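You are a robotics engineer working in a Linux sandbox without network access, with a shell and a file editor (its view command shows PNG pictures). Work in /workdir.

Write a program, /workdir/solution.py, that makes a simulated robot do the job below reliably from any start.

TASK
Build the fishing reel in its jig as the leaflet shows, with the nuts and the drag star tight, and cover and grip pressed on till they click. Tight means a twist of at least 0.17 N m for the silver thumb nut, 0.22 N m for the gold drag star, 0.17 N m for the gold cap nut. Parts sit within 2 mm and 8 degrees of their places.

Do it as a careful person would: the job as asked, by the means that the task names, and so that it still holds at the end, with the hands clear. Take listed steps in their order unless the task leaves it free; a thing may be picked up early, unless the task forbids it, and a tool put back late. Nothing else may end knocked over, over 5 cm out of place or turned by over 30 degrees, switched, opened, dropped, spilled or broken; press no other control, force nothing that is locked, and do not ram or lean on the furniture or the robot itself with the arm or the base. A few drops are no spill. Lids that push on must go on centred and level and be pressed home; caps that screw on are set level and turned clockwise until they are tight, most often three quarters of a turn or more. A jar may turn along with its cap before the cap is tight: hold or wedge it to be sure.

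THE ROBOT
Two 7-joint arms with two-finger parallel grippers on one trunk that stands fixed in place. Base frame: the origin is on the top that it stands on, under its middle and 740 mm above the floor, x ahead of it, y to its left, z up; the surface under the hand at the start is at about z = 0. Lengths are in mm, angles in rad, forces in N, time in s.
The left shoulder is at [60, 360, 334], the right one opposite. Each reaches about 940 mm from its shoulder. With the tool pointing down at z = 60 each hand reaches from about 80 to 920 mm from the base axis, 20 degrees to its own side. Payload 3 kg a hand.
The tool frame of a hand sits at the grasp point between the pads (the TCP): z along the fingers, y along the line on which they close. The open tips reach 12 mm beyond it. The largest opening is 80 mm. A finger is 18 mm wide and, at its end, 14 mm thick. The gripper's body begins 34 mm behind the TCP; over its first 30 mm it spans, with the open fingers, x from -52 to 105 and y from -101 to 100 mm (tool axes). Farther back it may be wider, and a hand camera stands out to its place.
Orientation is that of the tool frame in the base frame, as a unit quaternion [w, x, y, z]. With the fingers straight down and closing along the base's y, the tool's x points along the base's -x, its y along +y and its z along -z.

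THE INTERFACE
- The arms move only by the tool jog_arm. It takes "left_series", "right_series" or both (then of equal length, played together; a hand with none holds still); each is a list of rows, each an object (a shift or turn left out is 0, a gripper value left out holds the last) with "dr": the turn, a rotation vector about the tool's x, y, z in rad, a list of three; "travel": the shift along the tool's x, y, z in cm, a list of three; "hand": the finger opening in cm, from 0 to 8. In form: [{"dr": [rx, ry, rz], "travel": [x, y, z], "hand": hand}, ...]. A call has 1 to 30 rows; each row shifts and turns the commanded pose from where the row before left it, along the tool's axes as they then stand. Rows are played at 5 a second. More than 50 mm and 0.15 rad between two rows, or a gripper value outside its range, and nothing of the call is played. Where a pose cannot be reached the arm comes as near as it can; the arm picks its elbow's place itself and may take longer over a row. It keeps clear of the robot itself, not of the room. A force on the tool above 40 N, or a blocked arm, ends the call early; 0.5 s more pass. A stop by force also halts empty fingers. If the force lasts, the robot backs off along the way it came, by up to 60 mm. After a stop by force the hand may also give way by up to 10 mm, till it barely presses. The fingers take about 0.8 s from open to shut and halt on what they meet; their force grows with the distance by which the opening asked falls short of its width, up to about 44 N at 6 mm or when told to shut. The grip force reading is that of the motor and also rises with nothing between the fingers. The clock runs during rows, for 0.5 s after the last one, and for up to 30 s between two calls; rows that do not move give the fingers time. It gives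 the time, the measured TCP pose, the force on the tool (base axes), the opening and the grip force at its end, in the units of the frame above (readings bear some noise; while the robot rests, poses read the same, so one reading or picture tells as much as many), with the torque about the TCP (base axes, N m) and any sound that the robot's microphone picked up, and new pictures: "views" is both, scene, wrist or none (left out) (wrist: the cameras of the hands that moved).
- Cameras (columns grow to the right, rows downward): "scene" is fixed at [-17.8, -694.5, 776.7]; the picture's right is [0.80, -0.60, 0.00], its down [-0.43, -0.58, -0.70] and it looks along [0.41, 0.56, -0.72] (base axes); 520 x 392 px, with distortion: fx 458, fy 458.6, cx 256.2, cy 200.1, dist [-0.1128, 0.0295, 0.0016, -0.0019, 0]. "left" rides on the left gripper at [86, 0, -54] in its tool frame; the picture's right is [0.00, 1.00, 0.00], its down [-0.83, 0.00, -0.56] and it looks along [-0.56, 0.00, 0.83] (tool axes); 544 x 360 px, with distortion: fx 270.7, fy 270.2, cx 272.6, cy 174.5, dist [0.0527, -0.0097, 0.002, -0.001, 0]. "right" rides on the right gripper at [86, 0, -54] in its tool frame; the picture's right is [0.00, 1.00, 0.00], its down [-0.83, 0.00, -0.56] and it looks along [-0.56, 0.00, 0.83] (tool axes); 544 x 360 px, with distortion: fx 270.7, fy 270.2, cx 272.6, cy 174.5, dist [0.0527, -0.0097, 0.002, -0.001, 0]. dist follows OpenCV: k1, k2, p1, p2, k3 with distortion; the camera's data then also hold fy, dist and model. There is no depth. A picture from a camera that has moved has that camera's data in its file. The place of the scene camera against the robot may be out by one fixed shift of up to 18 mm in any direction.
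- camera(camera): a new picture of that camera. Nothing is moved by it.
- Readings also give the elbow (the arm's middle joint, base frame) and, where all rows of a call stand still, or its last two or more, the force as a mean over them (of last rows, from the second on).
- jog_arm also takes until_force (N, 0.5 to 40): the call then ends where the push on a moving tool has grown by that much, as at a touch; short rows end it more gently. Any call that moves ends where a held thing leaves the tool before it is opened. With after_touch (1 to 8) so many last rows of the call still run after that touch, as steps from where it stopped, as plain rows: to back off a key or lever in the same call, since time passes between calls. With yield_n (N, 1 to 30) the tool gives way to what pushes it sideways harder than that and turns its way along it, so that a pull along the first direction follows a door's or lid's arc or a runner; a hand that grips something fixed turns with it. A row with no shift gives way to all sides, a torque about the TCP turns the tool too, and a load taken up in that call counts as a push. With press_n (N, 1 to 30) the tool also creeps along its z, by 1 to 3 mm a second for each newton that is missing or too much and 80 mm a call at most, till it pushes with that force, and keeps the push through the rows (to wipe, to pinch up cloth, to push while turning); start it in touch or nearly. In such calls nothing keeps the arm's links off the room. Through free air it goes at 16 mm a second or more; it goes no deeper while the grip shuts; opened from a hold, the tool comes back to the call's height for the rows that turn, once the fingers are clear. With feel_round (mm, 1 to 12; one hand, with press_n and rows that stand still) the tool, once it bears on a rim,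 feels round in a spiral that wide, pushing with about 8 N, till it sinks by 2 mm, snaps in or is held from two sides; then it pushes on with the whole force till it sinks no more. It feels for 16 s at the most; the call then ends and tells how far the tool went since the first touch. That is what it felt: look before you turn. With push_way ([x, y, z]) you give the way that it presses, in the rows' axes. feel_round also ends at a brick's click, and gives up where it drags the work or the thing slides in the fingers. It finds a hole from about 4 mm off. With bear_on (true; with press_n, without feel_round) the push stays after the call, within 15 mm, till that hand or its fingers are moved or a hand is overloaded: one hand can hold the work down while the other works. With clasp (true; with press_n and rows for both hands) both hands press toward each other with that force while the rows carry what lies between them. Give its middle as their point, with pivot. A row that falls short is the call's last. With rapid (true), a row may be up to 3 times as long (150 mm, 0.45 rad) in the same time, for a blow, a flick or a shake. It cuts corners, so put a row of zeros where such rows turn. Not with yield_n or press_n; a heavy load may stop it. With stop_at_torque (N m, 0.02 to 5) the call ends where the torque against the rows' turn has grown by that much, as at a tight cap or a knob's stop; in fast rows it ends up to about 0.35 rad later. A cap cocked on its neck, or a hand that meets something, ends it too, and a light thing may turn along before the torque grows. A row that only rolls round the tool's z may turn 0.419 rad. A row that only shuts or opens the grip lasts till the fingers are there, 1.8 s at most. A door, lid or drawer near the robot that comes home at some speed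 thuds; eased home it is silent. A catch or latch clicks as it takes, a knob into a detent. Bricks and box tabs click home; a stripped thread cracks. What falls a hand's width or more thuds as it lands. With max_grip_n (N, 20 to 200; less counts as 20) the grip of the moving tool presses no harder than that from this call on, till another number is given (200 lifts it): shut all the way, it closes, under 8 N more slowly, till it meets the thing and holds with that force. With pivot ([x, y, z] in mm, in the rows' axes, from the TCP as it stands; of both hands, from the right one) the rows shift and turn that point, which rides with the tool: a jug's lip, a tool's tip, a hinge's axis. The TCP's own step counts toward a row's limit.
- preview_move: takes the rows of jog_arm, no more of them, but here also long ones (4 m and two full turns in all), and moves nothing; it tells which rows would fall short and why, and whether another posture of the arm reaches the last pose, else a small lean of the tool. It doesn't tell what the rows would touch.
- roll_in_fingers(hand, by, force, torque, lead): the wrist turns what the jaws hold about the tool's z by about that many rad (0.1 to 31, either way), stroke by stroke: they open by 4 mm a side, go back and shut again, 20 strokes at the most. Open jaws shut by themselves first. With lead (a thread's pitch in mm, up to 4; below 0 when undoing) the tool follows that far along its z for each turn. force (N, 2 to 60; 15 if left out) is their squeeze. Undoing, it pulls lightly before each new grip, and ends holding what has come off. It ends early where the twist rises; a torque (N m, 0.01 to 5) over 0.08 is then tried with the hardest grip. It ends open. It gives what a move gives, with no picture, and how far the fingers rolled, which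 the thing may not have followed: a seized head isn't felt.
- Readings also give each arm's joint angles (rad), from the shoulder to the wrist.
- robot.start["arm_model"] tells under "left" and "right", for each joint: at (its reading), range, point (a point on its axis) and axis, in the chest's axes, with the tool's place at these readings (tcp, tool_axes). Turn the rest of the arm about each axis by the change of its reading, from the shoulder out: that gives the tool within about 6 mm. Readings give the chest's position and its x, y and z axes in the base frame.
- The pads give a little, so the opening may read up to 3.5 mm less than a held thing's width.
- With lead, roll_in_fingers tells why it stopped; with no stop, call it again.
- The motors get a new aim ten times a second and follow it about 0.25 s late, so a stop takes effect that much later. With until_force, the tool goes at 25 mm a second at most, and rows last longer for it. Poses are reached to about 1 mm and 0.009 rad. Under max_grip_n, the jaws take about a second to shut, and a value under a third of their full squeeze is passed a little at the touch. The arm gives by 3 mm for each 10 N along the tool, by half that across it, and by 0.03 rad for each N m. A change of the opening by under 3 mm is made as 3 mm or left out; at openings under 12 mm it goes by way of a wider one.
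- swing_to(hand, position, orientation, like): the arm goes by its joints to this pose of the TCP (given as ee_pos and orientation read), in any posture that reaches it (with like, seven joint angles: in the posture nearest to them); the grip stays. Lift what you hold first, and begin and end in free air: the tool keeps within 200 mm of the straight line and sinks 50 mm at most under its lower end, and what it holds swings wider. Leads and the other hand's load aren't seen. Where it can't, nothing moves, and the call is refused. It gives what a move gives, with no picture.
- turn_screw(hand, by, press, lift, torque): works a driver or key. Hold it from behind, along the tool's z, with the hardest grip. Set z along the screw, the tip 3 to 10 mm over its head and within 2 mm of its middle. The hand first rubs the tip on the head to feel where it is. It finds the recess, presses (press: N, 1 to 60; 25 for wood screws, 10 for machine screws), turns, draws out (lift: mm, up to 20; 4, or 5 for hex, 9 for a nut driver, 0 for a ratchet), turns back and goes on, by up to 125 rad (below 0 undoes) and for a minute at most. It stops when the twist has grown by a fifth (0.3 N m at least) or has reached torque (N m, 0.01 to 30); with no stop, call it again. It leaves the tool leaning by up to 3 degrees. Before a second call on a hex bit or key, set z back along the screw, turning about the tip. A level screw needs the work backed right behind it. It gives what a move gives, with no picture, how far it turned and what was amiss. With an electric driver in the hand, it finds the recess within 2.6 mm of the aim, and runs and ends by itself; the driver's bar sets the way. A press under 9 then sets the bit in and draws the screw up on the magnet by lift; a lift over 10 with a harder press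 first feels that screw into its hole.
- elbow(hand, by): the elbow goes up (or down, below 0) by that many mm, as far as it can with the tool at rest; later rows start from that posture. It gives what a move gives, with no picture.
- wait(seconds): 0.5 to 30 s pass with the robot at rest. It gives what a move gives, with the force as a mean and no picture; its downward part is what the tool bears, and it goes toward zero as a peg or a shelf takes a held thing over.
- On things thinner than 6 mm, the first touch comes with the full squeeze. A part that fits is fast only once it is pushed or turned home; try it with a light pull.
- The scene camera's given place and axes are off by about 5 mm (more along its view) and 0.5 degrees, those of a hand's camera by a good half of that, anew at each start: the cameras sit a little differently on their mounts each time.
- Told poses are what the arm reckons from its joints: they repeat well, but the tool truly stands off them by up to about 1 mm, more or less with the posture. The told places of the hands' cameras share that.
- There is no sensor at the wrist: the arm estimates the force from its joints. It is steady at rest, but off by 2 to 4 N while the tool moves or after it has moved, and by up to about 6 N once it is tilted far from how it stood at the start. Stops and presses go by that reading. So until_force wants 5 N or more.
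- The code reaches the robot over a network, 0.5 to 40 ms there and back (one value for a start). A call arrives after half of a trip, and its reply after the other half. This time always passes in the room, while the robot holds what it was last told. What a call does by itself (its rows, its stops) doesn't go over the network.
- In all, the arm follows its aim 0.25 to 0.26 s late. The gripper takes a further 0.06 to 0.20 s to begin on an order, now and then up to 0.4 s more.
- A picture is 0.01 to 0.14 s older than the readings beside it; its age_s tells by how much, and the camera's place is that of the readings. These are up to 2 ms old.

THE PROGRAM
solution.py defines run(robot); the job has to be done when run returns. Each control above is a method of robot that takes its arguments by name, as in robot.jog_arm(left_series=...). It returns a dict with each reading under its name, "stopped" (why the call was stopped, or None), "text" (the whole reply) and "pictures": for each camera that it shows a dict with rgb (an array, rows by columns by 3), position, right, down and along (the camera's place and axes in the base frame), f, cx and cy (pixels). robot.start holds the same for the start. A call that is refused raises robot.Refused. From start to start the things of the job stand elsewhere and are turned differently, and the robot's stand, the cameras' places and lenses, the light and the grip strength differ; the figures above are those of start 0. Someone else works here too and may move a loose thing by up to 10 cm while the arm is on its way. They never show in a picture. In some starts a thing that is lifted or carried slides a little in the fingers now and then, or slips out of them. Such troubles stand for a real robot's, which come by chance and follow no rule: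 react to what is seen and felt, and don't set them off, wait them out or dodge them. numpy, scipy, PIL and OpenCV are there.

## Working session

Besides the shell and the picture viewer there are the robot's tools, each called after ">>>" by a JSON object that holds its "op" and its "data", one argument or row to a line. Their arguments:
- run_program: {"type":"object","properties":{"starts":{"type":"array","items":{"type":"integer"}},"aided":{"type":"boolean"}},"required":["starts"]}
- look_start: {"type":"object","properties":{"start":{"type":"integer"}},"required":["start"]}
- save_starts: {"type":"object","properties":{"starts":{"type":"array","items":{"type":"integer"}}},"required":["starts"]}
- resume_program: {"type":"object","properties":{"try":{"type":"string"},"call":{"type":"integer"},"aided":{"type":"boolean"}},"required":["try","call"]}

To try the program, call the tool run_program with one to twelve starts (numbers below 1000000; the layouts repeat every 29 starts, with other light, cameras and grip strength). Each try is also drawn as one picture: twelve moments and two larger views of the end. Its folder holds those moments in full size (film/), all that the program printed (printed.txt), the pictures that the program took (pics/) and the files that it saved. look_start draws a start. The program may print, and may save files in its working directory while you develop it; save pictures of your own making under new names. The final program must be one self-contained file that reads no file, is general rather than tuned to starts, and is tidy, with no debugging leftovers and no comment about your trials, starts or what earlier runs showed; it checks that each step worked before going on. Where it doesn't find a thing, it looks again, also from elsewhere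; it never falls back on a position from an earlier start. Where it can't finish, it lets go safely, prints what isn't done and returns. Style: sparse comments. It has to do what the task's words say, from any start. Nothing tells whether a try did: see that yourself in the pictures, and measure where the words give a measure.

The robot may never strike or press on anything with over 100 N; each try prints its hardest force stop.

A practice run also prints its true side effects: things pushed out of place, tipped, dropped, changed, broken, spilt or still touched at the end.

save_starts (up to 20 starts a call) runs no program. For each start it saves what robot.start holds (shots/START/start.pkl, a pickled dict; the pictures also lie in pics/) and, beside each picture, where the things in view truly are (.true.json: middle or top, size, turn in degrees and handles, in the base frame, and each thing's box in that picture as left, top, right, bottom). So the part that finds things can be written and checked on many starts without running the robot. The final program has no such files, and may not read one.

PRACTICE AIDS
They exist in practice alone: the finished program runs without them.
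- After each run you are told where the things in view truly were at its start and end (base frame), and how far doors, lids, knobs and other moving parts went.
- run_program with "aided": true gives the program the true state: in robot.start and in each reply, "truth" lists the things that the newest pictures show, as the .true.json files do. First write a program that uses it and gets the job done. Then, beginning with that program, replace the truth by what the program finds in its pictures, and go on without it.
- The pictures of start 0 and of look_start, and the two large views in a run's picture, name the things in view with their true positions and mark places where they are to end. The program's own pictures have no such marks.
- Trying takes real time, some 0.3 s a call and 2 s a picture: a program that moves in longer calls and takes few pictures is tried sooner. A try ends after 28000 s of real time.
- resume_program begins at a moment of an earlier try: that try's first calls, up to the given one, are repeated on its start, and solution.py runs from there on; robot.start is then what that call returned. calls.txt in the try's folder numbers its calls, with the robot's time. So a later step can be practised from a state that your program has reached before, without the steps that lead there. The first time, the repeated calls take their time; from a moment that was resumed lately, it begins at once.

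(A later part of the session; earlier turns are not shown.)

```bash
cd /workdir/dev; cat grasp.py bench.py
```

```text
# How far the hand moves with a sideways push on a thread, in mm for each newton.
GIVE = np.array([0.1, 0.1, 0])


class Hand(Arm):
    """An arm, and what it does with its fingers."""

    def close_on(self, kind, width, force=GENTLE):
        self.grip(0, force)
        if not -3.5 < self.gap - width < 2:
            raise Trouble(f"the {kind} is not held as it should be")

    def come_to_grip(self, kind, tool, width, force=GENTLE):
        self.move(shifted(tool, Z * 30), shifted(tool, Z * 12), until_force=12)
        self.jog(tool, step=3, until_force=8)
        if self.tool[2, 3] - tool[2, 3] > 2.5:
            raise Trouble(f"something is in the way at the {kind}")
        self.close_on(kind, width, force)

    def take(self, part, hold, width):
        """Come down on the part, grip it, and see how it sits between the pads."""
        tool = part.pose @ hold
        self.come_to_grip(part.kind, tool, width)
        log("  gap", self.gap, width, self.read("finger_force"), (inv(tool) @ self.tool)[:3, 3], self.read("contact_force"))  #D
        self.room.remove(part)
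        held = inv(self.tool) @ part.pose
        self.load, self.load_gap, self.load_down = part, self.gap, -tool[2, :3]
        self.load_pose = self.load_seen = shifted(held, Y * (inv(hold)[1, 3] - held[1, 3]))
        view = self.look()
        if part.kind == "head plate":
            view.screen([])
            turned = turned_to_holes(view.tool @ self.load_pose, [view], SHAFT, np.arange(-15, 15.1, 0.5))
            log("  holes", np.degrees(yaw_of(turned @ inv(view.tool @ self.load_pose))))  #D
            self.load_pose = self.load_seen = inv(view.tool) @ turned
        self.load_seen = self.sight_load(view, np.outer([-2, -1, 1, 2], Z), 0)

    def sight_load(self, view, shifts, doubt):
        """Where the picture shows the load: as last seen, or after one of the shifts."""
        shape, spread, reaches = self.load.shape, (0.5, 0.3, 1, 0.003, 0.04, 0.003), (3, 2, 1.5, 1.5)
        view.screen([])
        guesses = view.tool @ shifted(self.load_seen, shifts)
        guesses = [view.tool @ self.load_seen, *guesses[np.argsort(-total(shape, guesses, [view]))[:3]]]
        fits = [refine(shape, guess, [view], spread, reaches, 0.01, axes=view.tool) for guess in guesses]
        marks = [likeness(self.load.kind, fit, [view]) - doubt * (k > 0) for k, fit in enumerate(fits)]
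        DEV["marks"] = marks  #D
        return inv(view.tool) @ fits[np.argmax(marks)]

    def has_slid(self, view):
        """Whether the picture shows the load to have slid between the pads, as by its weight; if so, follow it."""
        shape, ways = self.load.shape, unit(np.array([self.load_down, -view.tool[2, :3]]) * [1, 0, 1])
        seen = self.sight_load(view, np.vstack([np.outer(np.arange(2, 13), way) for way in ways]), 0.1)
        before, now = (apply(view.tool @ place, shape.corners) for place in (self.load_seen, seen))
        shift, pixels = (np.linalg.norm(d, axis=1).mean() for d in (now - before, view.project(now) - view.project(before)))
        log("   held", (now - before).mean(0) @ view.tool[:3, :3], "px", pixels, DEV["marks"], "true", off_truth(Thing(self.load.kind, view.tool @ self.load_pose), view.tool))  #D
        note(view, "held", [Thing(self.load.kind, view.tool @ seen)])  #D
        if shift < 2 or pixels < 3:
            return False
        log("   SLID")  #D
        self.load_pose, self.load_seen = seen @ inv(self.load_seen) @ self.load_pose, seen
        return True

    def let_go(self, height):
        """Open the fingers a little, and rise to the height."""
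        self.load = None
        self.grip(max(self.gap + 7, 13))
        self.jog(shifted(self.aim, Z * max(10, height - self.aim[2, 3])), step=12, until_force=15)

    def withdraw(self):
        rises = np.arange(0, 151, 30)
        rise = rises[(np.minimum(self.tool_room(shifted(self.tool, rises[:, None] * Z)), 13) - rises / 100).argmax()]
        if rise:
            self.jog(shifted(self.aim, Z * rise), step=10, until_force=15)

    def lowest_hover(self, tool, q, rise):
        """The lowest free place over the tool pose, and the posture for it."""
        tools = shifted(tool, (rise + np.arange(0, 130, 8.0))[:, None] * Z)
        joints, slack = self.chain.solve(tools, q, rounds=20)
        ok = (self.free_room(joints, self.other.home) > 12) & (slack > 0.03)
        best = ok.argmax() if ok.any() else max((slack > 0.03).sum() - 1, 0)
        return tools[best], joints[best]

    def hover_over(self, tool, q, rise):
        hover, q = self.lowest_hover(tool, q, rise)
        self.other.park()
        self.travel(q, hover)

    def lower(self, height):
        """Go straight down; False if the load bears on something before."""
        for _ in range(12):
            reply = self.jog(shifted(self.aim, Z * (height - self.aim[2, 3])), step=2, until_force=8)  #D-reply
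            level = self.tool[2, 3]
            log("   lower", level - height, self.read("contact_force"), bool(reply["stopped"]), heard(reply))  #D
            if level < height + 1:
                return True
            self.jog(shifted(self.aim, Z * (level - 2.5 - self.aim[2, 3])), step=1.25)
            if self.tool[2, 3] > level - 1:
                break
        return False

    def feel(self, centre):
        """Bear lightly on the rim and circle outward until the load sinks."""
        level, angles = self.tool[2, 3], np.sqrt(np.arange(20, 1000, 14.0))
        spiral = centre + np.c_[np.cos(angles), np.sin(angles)] * angles[:, None] * 0.1
        for arc in np.array_split(spiral, len(spiral) // 3):
            self.jog(*pose(np.c_[arc, np.full(len(arc), level - 2.2)], self.aim[:3, :3]))
            if self.tool[2, 3] < level - 1.1:
                log("   felt", self.tool[:2, 3] - centre, self.read("contact_force"))  #D
                self.jog(pose([*self.tool[:2, 3], level - 2.2], self.aim[:3, :3]))
                return True
        log("   felt nothing")  #D
        self.jog(pose([*centre, level - 1], self.aim[:3, :3]), step=1)
        return False

    def press(self, top, gap):
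        """Push on the point with upright fingertips until it clicks."""
        tool = pose(top + Z * 12, align(self.aim[:3, 2], -Z) @ self.aim[:3, :3])
        self.grip(gap)
        self.hover_over(tool, self.joints, 30)
        self.move(shifted(tool, Z * 12), until_force=10)
        self.jog(tool, step=3, until_force=7)
        pushes = 0
        for _ in range(20):
            reply = self.jog(shifted(self.aim, -Z))
            log("   press", self.tool[:3, 3] - tool[:3, 3], self.read("contact_force"), heard(reply), reply["stopped"])  #D
            pushes += self.clicks > 0
            if pushes > 2 or reply["stopped"] or self.read("contact_force")[2] > 33:
                break
        self.jog(shifted(self.aim, Z * 45), step=10)

    def leeway(self, part, hold, gap):
        """The angles, clockwise round the part, between which the open hand is free to turn."""
        angles = deg(np.arange(-216, 217, 8))
        q, slack = self.chain.rolled(self.joints, angles)
        free = (slack > 0.45) & (self.link_room(q, self.other.joints) > 2)
        free &= self.room.hand_room(part.pose @ spin(-angles) @ hold, gap, self.room.points([part]))[0] > 3
        spans = ndimage.label(free | (np.abs(angles - STROKE / 2) < STROKE / 2 + 0.01))[0]
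        angles = angles[spans == spans[len(angles) // 2]]
        return max(angles[0], angles[-1] - 3 * STROKE), angles[-1]

    def roll(self, part, hold, start, end, pace, **options):
        """Turn round the part from one (angle, height) to another; returns where it ended, and whether by a stop."""
        angles, heights = np.linspace(start, end, int(abs(end[0] - start[0]) / pace) + 2)[1:].T
        arc = shifted(part.pose @ spin(-angles) @ hold, Z * heights[:, None])
        pivot = (inv(hold)[:3, 3] * [1, 1, 0]).tolist()
        stopped = bool(self.jog(*arc, twist=0.45, pivot=pivot, rapid=pace > 0.15, **options)["stopped"])
        return np.array([end[0] + yaw_of(arc[-1] @ inv(self.tool)), end[1]]), stopped

    def wrench(self, part, hold, start, end):
        """Turn a star in short pushes; it is tight when its arms begin to roll out from between the pads."""
        gap, stages = self.gap, np.linspace(start, end, int((end[0] - start[0]) / 0.145) + 2)
        for last, stage in zip(stages, stages[1:]):
            at = self.roll(part, hold, last, stage, 0.15)[0]
            log("    push", np.degrees(at[0]), self.gap, self.read("finger_force"), self.read("torque")[2])  #D
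            if self.gap < gap - 1.1:
                return at, True
        return at, False

    def grip_anew(self, part, hold, start, end, width, force):
        """Open, turn back and grip again. A sideways push while it grips shows where the thread's axis really is."""
        pushes = self.read("contact_force")
        self.grip(1.3 * width)
        pushes -= self.read("contact_force")
        part.pose = shifted(part.pose, pushes * GIVE)
        if self.roll(part, hold, start, end, 0.42)[1] or self.link_room(self.joints, self.other.joints)[0] < -15:
            raise Trouble(f"the hand cannot turn round the {part.kind}")
        self.aim, idle = shifted(self.aim, (self.tool - self.aim)[:3, 3] / 2), self.read("contact_force")
        self.close_on(part.kind, width, force)
        part.pose = shifted(part.pose, (self.read("contact_force") - idle) * GIVE)
        DEV["side"] = pushes[:2], (self.read("contact_force") - idle)[:2]  #D

    def screw(self, part, hold, width):
        """Run the part down its thread in quick strokes, then tighten it till the pads slip. Returns whether that was felt."""
        (pitch, force), (low, high) = THREADS[part.kind], self.leeway(part, hold, 1.3 * width)
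        lead, first, at = pitch / TURN, part.pose, np.array([0, (self.tool - part.pose @ hold)[2, 3]])
        needed, turned, stops = TURN * (6 if at[1] > 4.5 * pitch else at[1] / pitch - 0.7), 0.0, 0
        log("  screw", np.degrees([low, high]), at[1], self.joints)  #D
        while turned < needed + TURN * (3 if stops < 5 else 0.4):
            easy = max(needed - 0.3 * TURN - turned, 0)
            start = np.array([low + ((turned - low + 0.05) % STROKE - 0.1) * (part.kind in SPINS), lead * max(needed - turned, 0)])
            end = start + max(min(high - start[0], easy if easy > 0.1 else STROKE), 0.3) * np.array([1, -lead - 0.2])
            self.grip_anew(part, hold, at, start, width, GENTLE if easy > 0.1 else force)
            if np.linalg.norm((part.pose - first)[:3, 3]) > 5:
                raise Trouble(f"the {part.kind} does not keep to its axis")
            if easy > 0.1:
                at, stopped = self.roll(part, hold, start, end, 0.42)
            elif part.kind in SPINS:
                at, stopped = self.wrench(part, hold, start, end)
                if stopped:
                    log("   tight at", (turned + at[0] - start[0]) / TURN, peek(self, part.kind, True))  #D
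                    return True
            else:
                at, stopped = self.roll(part, hold, start, end, 0.13, **({"stop_at_torque": 0.28} if stops < 3 else {}))
                stops += stopped or stops >= 3
            turned += max(at[0] - start[0], 0.02)
            log("   stroke", np.degrees(start[0]), np.degrees(at[0] - start[0]), stopped, turned / TURN, self.gap, self.read("finger_force"), DEV["side"], (part.pose - first)[:2, 3], self.read("torque")[2], (self.tool - part.pose @ hold)[2, 3], peek(self, part.kind, easy <= 0.1 or turned < 5))  #D
        return stops >= 3
class Bench:
    """Keeps track of where things are."""

    def __init__(self, arms, room):
        self.arms, self.room, self.scout = arms, room, Scout(arms, room)
        self.missing = LARGE + SMALL

    def overview(self, shift):
        views = []
        for arm in self.arms:
            for x, y, headings in ((310, 230, [0, 20, -20]), (430, 300, [90, -90, 180])):
                tools = view_poses(np.array([x + shift, arm.side * (y + shift), 0.0]), [480, 430], [10, 0], headings)
                for tool, q in list(zip(*self.scout.stances(arm, tools, (0.0,))[:2]))[:1]:
                    views += self.scout.look_from(arm, tool, q)
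        return views

    def find_fixtures(self, views):
        room, (x, y) = self.room, self.room.jig.pose[:2, 3]
        for view in views:
            view.screen([room.jig, *room.trunk])
        room.boards = [find_fixture(kind, x + np.arange(-90, 220, 15), y + side * np.arange(180, 400, 15), (-10, 0, 10), views)
                       for kind, side in (("left board", 1), ("right board", -1))]
        room.leaflet = find_fixture("leaflet", x + np.arange(100, 330, 15), y + np.arange(-200, 200, 15), (-8, 0, 8), views,
                                    pose(rot=turn(X * np.pi / 2)))
        for view in views:
            view.screen([room.jig, room.leaflet, *room.trunk])
        room.mat = find_mat(views, room.jig.pose[:3, 3])

    def learn(self):
        room, views = self.room, []
        for arm in self.arms:
            arm.jog(shifted(arm.tool, Z * max(0, 400 - arm.tool[2, 3])))
        for arm in sorted(self.arms, key=lambda a: a.side * a.tool[1, 3]):
            arm.park()
        for shift in (0, -50, 50):
            views += self.overview(shift)
            room.jig = find_fixture("jig", range(150, 480, 12), range(-250, 350, 12), (0, 30, 60), views)
            if quality(room.jig, views)[0] > 0.45:
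                break
        else:
            raise Trouble("the jig is not to be seen")
        self.find_fixtures(views)
        for arm in self.arms:
            close = []
            for distance, slope in [(190, 35), (190, 35), (180, 10), (260, 45), (190, 35), (230, 25), (200, 45), (200, 20)]:
                close += self.scout.look_at(room.jig.pose[:3, 3] + 60 * Z, distance, close, slope, [arm], [room.jig])
                if len(close) >= 5 and calibrate(room.jig, close) > 0.3:
                    break
            else:
                raise Trouble("the jig does not look as it should")
        self.find_fixtures(views)
        room.built.append(Thing("tail plate", room.jig.pose))
        self.search()

    def claim(self, views):
        """Look for the missing parts in these pictures."""
        for _ in range(3 if views else 0):
            for kinds in [[kind] for kind in LARGE if kind in self.missing] + [[kind for kind in self.missing if kind in SMALL]]:
                for part in find_parts(kinds, views, self.room) if kinds else ():
                    self.keep(part, self.room.parts)
                    log("  found", part.kind, part.middle, np.degrees(tilt_of(part.pose)), part.score, off_truth(part))  #D

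    def search(self, kind=None):
        """Look all over the bench for a missing part, or for all of them; at last without trusting what was known."""
        for offset in (0, 40, 20):
            if kind in self.missing if kind else self.missing:
                log("  survey for", kind, self.missing)  #D
                views = self.scout.survey(offset=offset)
                for part in list(self.room.parts) if kind and offset == 20 else ():
                    self.lose(part)
                self.claim(views)
        if kind in self.missing:
            self.room.voids.clear()

    def look_round(self, place):
        views = []
        for _ in range(3):
            views += self.scout.look_at([*place[:2], 10], 300, views, 20)
        self.claim(views)

    def lose(self, part):
        self.room.remove(part)
        self.missing.append(part.kind)

    def keep(self, part, group):
        self.missing.remove(part.kind)
        group.append(part)

    def shown(self, thing, views):
        for view in views:
            view.screen(self.room.things([thing]), thing)
        return quality(thing, views)

    def review(self, views, target):
        """Follow any neighbour of the target that these pictures show to have been moved."""
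        for part in [p for p in self.room.parts if p is not target and np.linalg.norm(p.middle - target.middle) < 130]:
            if self.shown(part, views)[1] > 0.7 and vanished(part, views):
                self.lose(part)
                for found in find_parts([part.kind], views, self.room):
                    log("  review", part.kind, part.middle, found.middle)  #D
                    if 10 < np.linalg.norm(found.middle - part.middle) < 120 and quality(found, views)[0] > 0.35:
                        self.keep(found, self.room.parts)
                        raise Trouble(f"the {part.kind} was moved")
                self.keep(part, self.room.parts)

    def inspect(self, part):
        """Find the part afresh in close pictures, and return them; none if it is not there."""
        views = []
        for slope in (40, 15, 40)[:2 + (self.room.plain_floor(part, part) is None or tilt_of(part.pose) > 0.1)]:
            views += self.scout.look_at(part.middle, 150 + part.shape.radius, views, slope, without=[part])
        self.lose(part)
        for found in find_parts([part.kind], views, self.room, part.middle) if views else ():
            self.shown(found, views)
            found = right_way_round(settle(found, views, self.room), views, self.room)
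            if sharpness(part.shape, found.pose, views) > 0.08:
                part.pose = found.pose
                self.keep(part, self.room.parts)
                self.review(views, part)
                return views
        for view in views: note(view, "gone", [part])  #D
        log("  gone", part.kind, part.middle, off_truth(part))  #D
        return []

    def stereo(self, arm, tool, q, target, without=()):
        """Two pictures of the target with the hand turned alike: one from aside, then one from the tool pose."""
        shifts = lattice(range(-75, 76, 25), range(-75, 76, 25), [10, 40, 80, 120]).reshape(-1, 3)
        tools = shifted(tool, np.vstack([np.zeros(3), shifts]))
        joints, slack = arm.chain.solve(tools, q, rounds=20)
        ways = unit(from_tools(tools, CAMERA[None])[:, 0] - target)
        rim = target + np.vstack([14 * np.eye(3), -14 * np.eye(3)[:2]])
        screens = [t for t in self.room.things(without) if np.linalg.norm(t.middle - target) < 120 + t.shape.radius]
        worth = np.minimum(np.arccos(np.clip(ways @ ways[0], -1, 1)), 0.55) + 0.3 * ways[:, 2]
        worth += self.scout.sees(arm, joints, tools, rim, screens).mean(1) - np.linalg.norm(tools[:, :3, 3] - target, axis=1) / 600
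        worth[(slack < 0.05) | (arm.free_room(joints, arm.other.home) < 18)] = -np.inf
        views = self.scout.look_from(arm, tools[worth.argmax()], joints[worth.argmax()]) if worth.max() > -np.inf else []
        arm.other.park()
        arm.travel(joints[0], tool)
        return views + [arm.look()]
```

```bash
cd /workdir/dev; cat find.py room.py steps.py
```

```text
FLAT = np.array([1, 1, 0, 0, 0, 0.01])


def total(shape, places, views):
    return tally(shape, places, views)[0]


def find_fixture(kind, xs, ys, yaws, views, stance=np.eye(4)):
    shape, grid = shape_of(kind), lattice(xs, ys, deg(yaws)).reshape(-1, 3)
    places = pose(grid * [1, 1, 0]) @ spin(grid[:, 2]) @ stance
    place, _ = climb(lambda p: total(shape, p, views), places, np.zeros(3), 10 * FLAT, 14)
    return Thing(kind, refine(shape, place, views, 8 * FLAT, (8, 8, 6, 6, 4, 3, 2, 1.5), 0.7))


def find_mat(views, centre):
    """The corners of the mat: walls stand at its far and left sides."""
    reach, corners = np.arange(0, 900, 3), np.zeros((2, 2))
    for corner, axis, sign, across in ((1, 0, 1, 450), (1, 1, 1, 150), (0, 1, -1, 150)):
        cells = lattice(sign * reach, np.arange(-across, across, 10), [0])[:, :, 0][..., [axis, 1 - axis, 2]] + centre
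        other = sum(view.evidence[view.cells(view.project(cells))][..., 2 * OTHER + 1] * 1.0 * view.shows(cells) for view in views)
        corners[corner, axis] = centre[axis] + sign * reach[np.cumsum(other.sum(1)).argmin()]
    return corners


def quality(thing, views):
    """How well the pictures bear the thing out, and in how many of them it shows."""
    evidence, most, shown = tally(thing.shape, thing.pose[None], views)[:, 0]
    return evidence / max(most, 1), shown


def convincing(part, views):
    faint = part.kind == "black washer" or part.kind == "pillar" and abs(part.pose[2, 2]) > 0.8
    fit, shown = quality(part, views)
    return fit > (0.15 if faint else 0.2 if part.kind in ("pinion", "grip") else 0.35) and shown > 0.4


def vanished(part, views):
    """Whether the pictures fail to bear the part out and show the bare bench in its place."""
    cells = [(view, view.cells(view.project(apply(part.pose, part.shape.skin)))) for view in views]
    other = np.hstack([view.evidence[at][view.free[at] > 0, 2 * OTHER + 1] for view, at in cells] + [0])
    return quality(part, views)[0] < 0.1 and other.mean() < (60 if part.shape.radius > 15 else 0)


def sharpness(shape, place, views):
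    """How closely the model's edges lie on those of the pictures."""
    terms = [edge_terms(shape, place, view, 1.5) for view in views]
    return sum(t[2].sum() for t in terms) / max(sum(t[4].sum() for t in terms), 1)


def likeness(kind, place, views):
    return sharpness(shape_of(kind), place, views) + 0.5 * quality(Thing(kind, place), views)[0]


def turned_to_holes(place, views, centre, angles):
    """The head plate turned about a point of its own, so that its holes lie on those in the pictures."""
    rings = np.vstack([np.c_[circle(r, *at), np.full(20, 10)] for at in LONG_RODS + SHORT_RODS for r in (1.3, 4.4)])
    places, worth = place @ pose([*centre, 0]) @ spin(deg(angles)) @ inv(pose([*centre, 0])), np.zeros(len(angles))
    for view in views:
        cells = view.cells(view.project(from_tools(places, rings).reshape(-1, 4, 2, 20, 3)))
        step = np.linalg.norm(np.median(np.diff(view.tone[cells], axis=2)[:, :, 0], 2), axis=2) * view.free[cells].all((2, 3))
        worth += (step / (step + 0.5)).sum(1)
    return places[worth.argmax()] if worth.max() > np.median(worth) + 1 else place


def calibrate(jig, views):
    """Fit the jig and the place of one hand's camera to each other."""
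    mount, fits = views[0].mount, []

    def for_mounts(mounts):
        return sum(match(jig.shape, view.frame @ inv(view.told @ mounts) @ place, view)[0] for view in views)

    for quarter in range(4):
        place, mount[:] = jig.pose @ spin(quarter * np.pi / 2), np.eye(4)
        for size in (1, 0.5):
            place = climb(lambda p: total(jig.shape, p, views), place[None], np.zeros(3), 3 * size * FLAT, 6)[0]
            mount[:] = climb(for_mounts, mount[None].copy(), np.zeros(3), size * np.array([2, 2, 3, 0.004, 0.004, 0.004]), 6)[0]
        place = refine(jig.shape, place, views, 3 * FLAT, (4, 3, 3, 2, 2, 1.5, 1.5, 1.5), 0.3, (3, 3, 5, 0.01, 0.01, 0.01))
        fits.append((sharpness(jig.shape, place, views), place, mount.copy()))
    fit, jig.pose, mount[:] = max(fits, key=lambda f: f[0])
    return fit


def guesses(shape, usual, views, room, count):
    """Random resting places that put a point of the body on a pixel of its material."""
    downs = shape.rests[RANDOM.integers(len(shape.rests), size=count)]
    downs[:count // 2] = usual
    stood = unit(np.cross(downs, -Z) + 1e-6 * X) * np.arccos(-downs[:, 2:])
    leans = RANDOM.normal(size=(count, 3)) * [0.25, 0.25, 0] * RANDOM.integers(2, size=(count, 1))
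    rots = turn(leans) @ turn(RANDOM.uniform(0, 7, (count, 1)) * Z) @ turn(stood)
    picks = RANDOM.integers(len(shape.skin), size=(count, 24))
    picks = picks[np.arange(count), np.minimum(shape.skin_normal[picks] @ rots[:, 2, :, None], 0.6).argmax(1)[:, 0]]
    spots, lowest = (rots @ shape.skin[picks, :, None])[..., 0], (rots[:, 2] @ shape.corners.T).min(1)
    places = []
    for material in np.unique(shape.skin_material):
        found = [np.argwhere((view.evidence[..., 2 * material] > 20) & (view.free > 0)) for view in views]
        owner, pixels = np.repeat(np.arange(len(views)), [len(f) for f in found]), np.vstack(found)[:, ::-1]
        ours = np.flatnonzero(shape.skin_material[picks] == material)
        drawn = RANDOM.integers(max(len(pixels), 1), size=len(ours))
        for k in np.unique(owner[drawn] if len(pixels) else []):
            which, eye, rays = ours[owner[drawn] == k], views[k].eye, views[k].rays(pixels[drawn[owner[drawn] == k]])
            height = points = spots[which, 2] - lowest[which]
            for _ in range(2):
                points = eye + rays * ((height - eye[2]) / np.minimum(rays[:, 2], -0.1))[:, None]
                height = spots[which, 2] - lowest[which] + room.floor(points) + RANDOM.exponential(2, len(which))
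            places.append(pose(points - spots[which], rots[which])[room.on_bench(points)])
    return np.vstack(places + [np.zeros((0, 4, 4))])


def merit(kind, places, views, room):
    """The pictures' evidence for each place, less a share where the body would float, sink or lean."""
    shape = shape_of(kind)
    corners = from_tools(places, shape.corners[::max(1, len(shape.corners) // 30)])
    gap = (corners[..., 2] - room.floor(corners, -3)).min(1)
    lean = np.arccos(np.clip((-places[:, 2, :3] @ np.vstack([shape.rests, -Z]).T).max(1), -1, 1))
    doubt = 0.03 * np.maximum(-gap - 1, 0) + 0.01 * np.maximum(gap - 1, 0) + lean * shape.high[2] / 250
    doubt += 0.02 * np.minimum(tilt_of(places), 1.5) + ~room.on_bench(corners).all(1)
    evidence, most, shown = tally(shape, places, views)
    return (evidence - doubt * most) / (shown + 0.7)


def laid(part, downs):
    """The part turned about its middle onto the nearest of these faces, and that face."""
    down = max(downs, key=lambda d: -part.pose[2, :3] @ d)
    return Thing(part.kind, pose(part.middle, align(part.pose[:3, :3] @ down, -Z)) @ pose(-part.middle) @ part.pose), down


def settle(part, views, room, slack=0.4):
    """Fit a loose part's edges; one that has nothing to lean on, or all but rests on a face, is set square."""
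    shape = part.shape
    part.pose = refine(shape, part.pose, views, (2, 2, 2, 0.15, 0.15, 0.15), slack=slack)
    square, down = laid(part, np.vstack([shape.rests, -Z]))
    floor = room.plain_floor(square, part)
    lean = np.arccos(np.clip(-part.pose[2, :3] @ down, -1, 1))
    if not 0.01 < abs(down[2]) < 0.999 and lean < (0.05 if floor is None else 0.3):
        if floor is not None:
            square.pose[2, 3] += floor - apply(square.pose, shape.corners)[:, 2].min()
        part.pose = refine(shape, square.pose, views, (1, 1, 1 if floor is None else 0.2, 0, 0, 0.1), (3, 2, 1.5, 1.5), slack)
    if part.kind == "head plate":
        part.pose = turned_to_holes(part.pose, views, (0, 0), np.arange(-180, 180))
    part.score = merit(part.kind, part.pose[None], views, room)[0] * (0.3 + sharpness(shape, part.pose, views))
    return part


def likelier(one, other, views):
    """Of two fits, the better one, going mostly by the edges that they do not share."""
    sums = np.zeros((2, 2))
    for view in views:
        terms = [edge_terms(part.shape, part.pose, view, 1.5) for part in (one, other)]
        for row, (points, _, weights, _, spans), (rival, *_) in zip(sums, terms, terms[::-1]):
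            own = cKDTree(view.project(rival)).query(view.project(points))[0] > 2.5
            row += weights[own].sum(), spans[own].sum()
    marks = [one.score, other.score] * (0.25 + sums[:, 0] / (sums[:, 1] + 10))
    return (one, other)[marks.argmax()]


def right_way_round(part, views, room):
    """The part as it was found, or else turned in much the same space, if the pictures bear that out better."""
    if part.kind in (*REVERSIBLE, "spool", "head plate"):
        return part
    centre, spread = part.shape.middle, np.repeat([2, 0.25], 3)
    turns = turn(np.pi * np.eye(3)) if part.kind in SPINS else np.array([align(Z, way) for way in OUTLOOKS[::14]])
    places = [climb(lambda p: merit(part.kind, p, views, room), place[None], centre, spread, 8)[0]
              for place in part.pose @ pose(centre, turns) @ pose(-centre)]
    best, *rivals = sorted([part] + [settle(Thing(part.kind, place), views, room) for place in places], key=lambda t: -t.score)
    for rival in rivals:
        if rival.score > 0.7 * best.score and (part.kind in SPINS or tilt_of(inv(best.pose) @ rival.pose) > 1):
            best = likelier(best, rival, views)
    return best


def seated(kind, views, room, near):
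    """Parts that stand on their pegs on the boards: there is no doubt what they are."""
    found = []
    for seat in room.seats(kind):
        part = Thing(kind, pose(seat))
        if near is None or np.linalg.norm(part.middle - near) < 30:
            part.pose = climb(lambda p: total(part.shape, p, views), part.pose[None], np.zeros(3), 1.5 * FLAT, 5)[0]
            if quality(part, views)[0] > 0.1:
                found.append(settle(part, views, room))
                part.score += 1000
    return found


def candidates(kind, views, room, number, near):
    shape, found = shape_of(kind), seated(kind, views, room, near)
    places = guesses(shape, usual_down(kind), views, room, 4000)
    middles = from_tools(places, shape.middle[None])[:, 0]
    scores = merit(kind, places, views, room)
    if near is not None:
        scores[np.linalg.norm(middles - near, axis=1) > 15 + shape.radius / 2] = -np.inf
    for void in room.voids if near is None else ():
        scores[np.linalg.norm(middles - void, axis=1) < 20] = -np.inf
    for _ in range(number):
        if not (scores > 0).any():
            break
        close = np.linalg.norm(middles - middles[scores.argmax()], axis=1) < max(16, 0.7 * shape.radius)
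        own = [view for view in views if view.frames(middles[scores.argmax()], shape.radius)]
        spread, fits = np.repeat([2 + shape.radius / 12, 0.25], 3), []
        for group in (close & (tilt_of(places) < 0.8), close & (tilt_of(places) >= 0.8)):
            if group.any():
                fits.append(climb(lambda p: merit(kind, p, own, room), places[group], shape.middle, spread, 12))
        found += [settle(Thing(kind, place), own, room) for place, score in fits if score > 0.7 * max(f[1] for f in fits)]
        scores[close] = -np.inf
    return [part for part in found if not any(part.lies_in(t) for t in (room.leaflet, *room.trunk, *room.parts))
            and convincing(part, views)]


def find_parts(kinds, views, room, near=None):
    """The likeliest place for each of these parts, among what the pictures show and nothing known explains."""
    for view in views:
        view.screen(room.things())
        outside = np.ones_like(view.free)
        view.cover(outside, lattice(*(room.mat + [[0, 10], [-12, -12]]).T, [0]).reshape(-1, 3), 0)
        view.free[outside > 0] = 0
    found = [thing for kind in set(kinds) for thing in candidates(kind, views, room, 2 if kind in LARGE else 6, near)]
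    found, sites = sorted(found, key=lambda t: -t.score), []
    table = np.zeros((len(kinds), len(found) + len(kinds)))
    picks = {}
    for thing in found:
        site = next((i for i, other in enumerate(sites) if thing.lies_in(other) or other.lies_in(thing)), len(sites))
        sites += [thing] * (site == len(sites))
        for row in np.flatnonzero(np.array(kinds) == thing.kind):
            if thing.score > table[row, site]:
                table[row, site], picks[row, site] = thing.score, thing
    return [picks[pair] for pair in zip(*linear_sum_assignment(-table)) if pair in picks]
def within(points, cloud, margin):
    """Those of the points that lie in the box round the cloud."""
    for axis in (2, 1, 0):
        points = points[(points[:, axis] > cloud[..., axis].min() - margin) & (points[:, axis] < cloud[..., axis].max() + margin)]
    return points


class Thing:
    def __init__(self, kind, place, score=0.0):
        self.kind, self.shape, self.pose, self.score = kind, shape_of(kind), place, score

    @property
    def middle(self):
        return apply(self.pose, self.shape.middle)

    @property
    def points(self):
        return apply(self.pose, self.shape.shell)

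    def touches(self, other):
        return (np.linalg.norm(self.middle - other.middle) < self.shape.radius + other.shape.radius + 3
                and cKDTree(other.points).query(self.points[::2], distance_upper_bound=3.5)[0].min() < 3.5)

    def lies_in(self, other):
        """Whether a good part of this body lies within the other's outline."""
        if np.linalg.norm(self.middle - other.middle) > 90:
            return False
        points, facets = apply(inv(other.pose) @ self.pose, self.shape.skin[::5]), other.shape.facets
        return (points @ facets[:, :3].T + facets[:, 3] < 3).all(1).mean() > 0.3


class Assembly:
    """Things that sit on each other, as one shape for the fit of edges."""

    def __init__(self, things, place):
        self.members, self.outlooks = [(thing.shape, inv(place) @ thing.pose) for thing in things], []
        self.point = np.vstack([apply(own, shape.point) for shape, own in self.members])
        self.tangent = np.vstack([shape.tangent @ own[:3, :3].T for shape, own in self.members])
        self.length, self.middle = np.hstack([shape.length for shape, _ in self.members]), np.zeros(3)

    def seen_edges(self, eye):
        for earlier, index in self.outlooks:
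            if np.linalg.norm(eye - earlier) < 20:
                return index, None
        starts = np.cumsum([0] + [len(shape.point) for shape, _ in self.members])
        index = np.hstack([start + shape.seen_edges(apply(inv(own), eye))[0] for start, (shape, own) in zip(starts, self.members)])
        for start, end, (shape, own) in zip(starts, starts[1:], self.members):
            points = self.point[index] + 1.5 * unit(eye - self.point[index])
            index = index[(index >= start) & (index < end) | ~shape.hides(apply(inv(own), points), apply(inv(own), eye))]
        self.outlooks.append((eye, index))
        return index, None


class Room:
    """What is known to stand on the bench."""

    def __init__(self):
        self.jig = self.leaflet = None
        self.trunk, self.boards, self.parts, self.built = [Thing("post", pose()), Thing("pole", pose())], [], [], []
        self.mat, self.voids = np.array([[0.0, -500], [630, 590]]), []

    def things(self, without=()):
        return [t for t in (self.jig, self.leaflet, *self.trunk, *self.boards, *self.parts, *self.built)
                if t and t not in without]

    def fitted(self, kind):
        return next(thing for thing in self.built if thing.kind == kind)

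    def remove(self, thing):
        for group in (self.parts, self.built):
            group[:] = [t for t in group if t is not thing]

    def seats(self, kind):
        board, spots = SEATS.get(kind, (0, []))
        return apply(self.boards[board].pose, np.reshape(spots, (-1, 3)))

    def floor(self, points, margin=0.0):
        """Height of the flat top under each point."""
        height = np.zeros(points.shape[:-1])
        for slab in filter(None, (*self.boards, self.jig)):
            (dx, dy, top), local = slab.shape.clouds[0].max(0), np.abs(apply(inv(slab.pose), points))
            height = np.maximum(height, top * ((local[..., 0] < dx + margin) & (local[..., 1] < dy + margin)))
        return height

    def plain_floor(self, thing, same):
        """The height on which a thing must rest squarely, if it has nothing to lean on."""
        for seat in self.seats(thing.kind):
            if np.linalg.norm(thing.middle - thing.shape.middle - seat) < 3.5:
                return None if any(thing.touches(t) for t in self.parts if t is not same) else seat[2]
        heights = np.r_[self.floor(thing.points, 2), self.floor(thing.points, -2)]
        if np.ptp(heights) == 0 and not any(thing.touches(t) for t in self.things([same])):
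            return heights[0]

    def wall_distance(self, points):
        return np.minimum(self.mat[1, 0] - points[..., 0], self.mat[1, 1] - points[..., 1])

    def on_bench(self, points):
        return ((points[..., :2] > self.mat[0]) & (points[..., :2] < self.mat[1])).all(-1)

    def points(self, without=()):
        """The surfaces to keep clear of; the leaflet's place is known only roughly."""
        clouds = [thing.points for thing in self.things([self.leaflet, *without])]
        if self.leaflet:
            clouds.append(apply(self.leaflet.pose, self.leaflet.shape.shell * [1, 1.03, 1.04] - 10 * X))
        return np.vstack(clouds)

    def hand_room(self, tools, gap, points, cap=20.0):
        """For each tool pose: the hand's distance from things and walls, and its height over the flat tops."""
        room, over = np.full((2, len(tools)), cap)
        for boxes, corners, spare in ((BODY_BOXES, BODY_CORNERS, 1), (FINGER_BOXES, np.vstack(finger_clouds(gap)), 0)):
            corners = from_tools(tools, corners)
            over = np.minimum(over, (corners[..., 2] - self.floor(corners, 2)).min(1) - spare)
            room = np.minimum(room, self.wall_distance(corners).min(1) - 5)
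            around = within(points, corners, cap)
            for i in range(0, len(tools) if len(around) else 0, 16):
                near = within(around, corners[i:i + 16], cap)
                if len(near):
                    near = into_tools(tools[i:i + 16], near[::2] if spare and len(near) > 600 else near)
                    if not spare:
                        near[..., 1] = np.abs(near[..., 1]) - gap / 2
                    room[i:i + 16] = np.minimum(room[i:i + 16], box_distance(near, boxes).min(1) - spare)
        return room, over
# A line along which the pads may close on a part, and the directions from which they may do so.
Site = namedtuple("Site", "at width low high azimuths cost", defaults=((0,), 0.0))
AROUND, ACROSS, LENGTHWISE = tuple(range(0, 360, 20)), (0, 180), (70, 90, 110, 250, 270, 290)
SITES = {
    "bush": [Site((0, 0), 22, 6.7, 16)],
    "spool": [Site((0, 0), 6.2, 72, 91), Site((0, 0), 71, 65, 67, cost=3)],
    "pillar": [Site((0, 0), 13, 40, 64)],
    "foot": [Site((0, 0), 57, 40, 64, ACROSS), *(Site(at, 13, 44, 64, AROUND, 4) for at in TUBES)],
    "head plate": [Site(SHAFT, 12, 25, 57, LENGTHWISE), Site(SHAFT, 12, 25, 57, AROUND, 3)],
    "nut": [Site((0, 0), 25, 4, 14)],
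    "gear": [Site((0, 0), 34, 0, 10)],
    "pinion": [Site((0, 0), 13.6, 0, 12)],
    "black washer": [Site((0, 0), 30, 0, 2.5)],
    "steel washer": [Site((0, 0), 30, 0, 3)],
    "sleeve": [Site((0, 0), 18, 2, 17)],
    "cover": [Site((0, 0), 43, 5, 25, ACROSS), Site((0, 0), 43, 5, 25, (20, 160, 200, 340), 1),
              Site((7.5, 0), 57, 5, 25, LENGTHWISE, 4)],
    "star": [Site((7, 0), 52, 2, 10.7, ACROSS)],
    "crank": [*(Site((x, 0), 18, 0, 8, ACROSS, abs(x - 14) / 15) for x in (14, 0, 32)), Site(PIN, 5.6, 10, 29, AROUND, 9)],
    "cap": [Site((0, 0), 24.8, 0, 10.3)],
    "grip": [Site((0, 0), 26.8, 8, 28)],
}
SPINS = {"foot": 1, "head plate": 1, "cover": 1, "crank": 1, "star": 5}
REVERSIBLE = ("pillar", "foot", "gear", "pinion", "black washer", "steel washer")

# The leaflet's steps. Heights of the part's underside over the bench: where it ends, and where it meets its host's rim.
# It comes down from `clear` mm over that rim, with the hand leaning by about `lean`, and may fall the last `drop` mm.
Step = namedtuple("Step", "kind host at seat entry lean drop finish clear", defaults=(0, 0, None, 8))
STEPS = [
    Step("bush", "tail plate", (0, 0), 21, 27.5, -8),
    Step("spool", "tail plate", (0, 0), 24.3, 37, 15),
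    Step("foot", "tail plate", (polar(44, 30)[0], 0), 27.6, 97.5, 60, 50),
    *(Step("pillar", "tail plate", at, 27.6, 111, 15, 25) for at in LONG_RODS),
    Step("head plate", "tail plate", (0, 0), 91.7, 111, 15, clear=12),
    *(Step("nut", "frame", at, 101.7, 111, finish="screw") for at in LONG_RODS),
    Step("pinion", "frame", (0, 0), 101.7, 116, 30, 3),
    Step("gear", "frame", SHAFT, 101.7, 150, 30, 20),
    Step("black washer", "frame", SHAFT, 111.7, 150, 30, 15),
    Step("steel washer", "frame", SHAFT, 114.2, 150, 30, 15),
    Step("black washer", "frame", SHAFT, 117, 150, 30, 15),
    Step("sleeve", "frame", SHAFT, 119.5, 150, 30, 10),
    Step("cover", "frame", SHAFT, 101.7, 116, 15, finish="click"),
    Step("star", "frame", SHAFT, 137, 150, finish="screw"),
    Step("crank", "frame", SHAFT, 150.7, 157.7, 15, clear=15),
    Step("cap", "frame", SHAFT, 158.7, 167.4, finish="screw"),
    Step("grip", "crank", PIN, 158.7, 180.2, finish="click"),
]

# Pitch, and the squeeze at which the pads slip on the part at nearly twice the twist that it needs.
THREADS = {"nut": (1.0, 44), "star": (1.25, 32), "cap": (1.0, 44)}


def usual_down(kind):
    return X if kind == "foot" else -Z


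@cache
def twins(kind, spins=None):
    """The turns of a part's own frame that leave it looking the same."""
    turns = spin(np.linspace(0, TURN, spins or SPINS.get(kind, 36), endpoint=False))
    flip = pose(Z * shape_of(kind).high[2], turn(X * np.pi))
    return np.vstack([turns, flip @ turns]) if kind in REVERSIBLE else turns
```

```bash
cd /workdir/runs/039_start20; ls; sed -n 570,616p calls.txt | cut -c1-260; cat printed.txt | head -30; cat /tmp/pic.py
```

```text
calls.txt
film
film.png
pics
printed.txt
solution.py
570 1024.5 s swing_to
571 1026.8 s swing_to
572 1028.5 s swing_to
573 1030.0 s swing_to
574 1031.4 s swing_to
575 1031.4 s camera
576 1032.4 s swing_to
577 1032.4 s camera
578 1034.6 s jog_arm
579 1035.9 s jog_arm
580 1037.4 s jog_arm
581 1037.4 s camera
582 1038.8 s jog_arm
583 1040.4 s swing_to
584 1041.8 s swing_to
585 1041.8 s camera
586 1043.0 s swing_to
587 1043.0 s camera
588 1045.0 s jog_arm
589 1045.0 s camera
590 1047.5 s jog_arm
591 1049.2 s jog_arm
592 1049.9 s jog_arm
593 1050.6 s jog_arm
594 1052.8 s jog_arm
595 1053.5 s jog_arm
596 1055.9 s jog_arm
597 1057.4 s wait
598 1058.8 s jog_arm
599 1059.8 s jog_arm
600 1061.5 s jog_arm
601 1063.0 s wait
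602 1067.3 s swing_to
603 1068.2 s swing_to
604 1068.2 s camera
605 1070.6 s swing_to
606 1070.6 s camera
607 1074.3 s swing_to
608 1077.2 s swing_to
609 1079.8 s swing_to
610 1081.7 s swing_to
611 1081.7 s camera
612 1084.0 s swing_to
613 1084.0 s camera
614 1085.9 s swing_to
615 1085.9 s camera
616 1089.6 s swing_to
Fitting the bush: the bush seems to have been moved. Trying again.
Fitting the nut: the nut is not held as it should be. Trying again.
Stopped: the nut does not go into its place. Not done: nut, pinion, gear, black washer, steel washer, black washer, sleeve, cover, star, crank, cap, grip.
import glob,json,cv2,numpy as np,os,sys
run=sys.argv[1]
F=sorted([f for f in glob.glob(f'/workdir/runs/{run}/pics/*.png') if not os.path.basename(f).startswith('000')],key=lambda f:int(os.path.basename(f).split('_')[0]))
C=[int(l.split()[0]) for l in open(f'/workdir/runs/{run}/calls.txt') if 'camera' in l]; P=dict(zip(C,F))
if __name__=='__main__':
    ims=[]
    for n in map(int,sys.argv[2:]):
        f=P[n]; im=cv2.imread(f); j=json.load(open(f[:-3]+'json')); print(n,f[-14:],{k:j[k] for k in j if k in('position','along','age_s')})
        c=cv2.resize(im[100:300,160:384],None,fx=2,fy=2,interpolation=cv2.INTER_CUBIC); cv2.putText(c,str(n),(5,20),0,.7,(0,255,255),2); ims.append(c)
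    while len(ims)%4: ims.append(0*ims[0])
    cv2.imwrite('/tmp/m.png',np.vstack([np.hstack(ims[i:i+4]) for i in range(0,len(ims),4)])); print(len(F),len(C),j)
```

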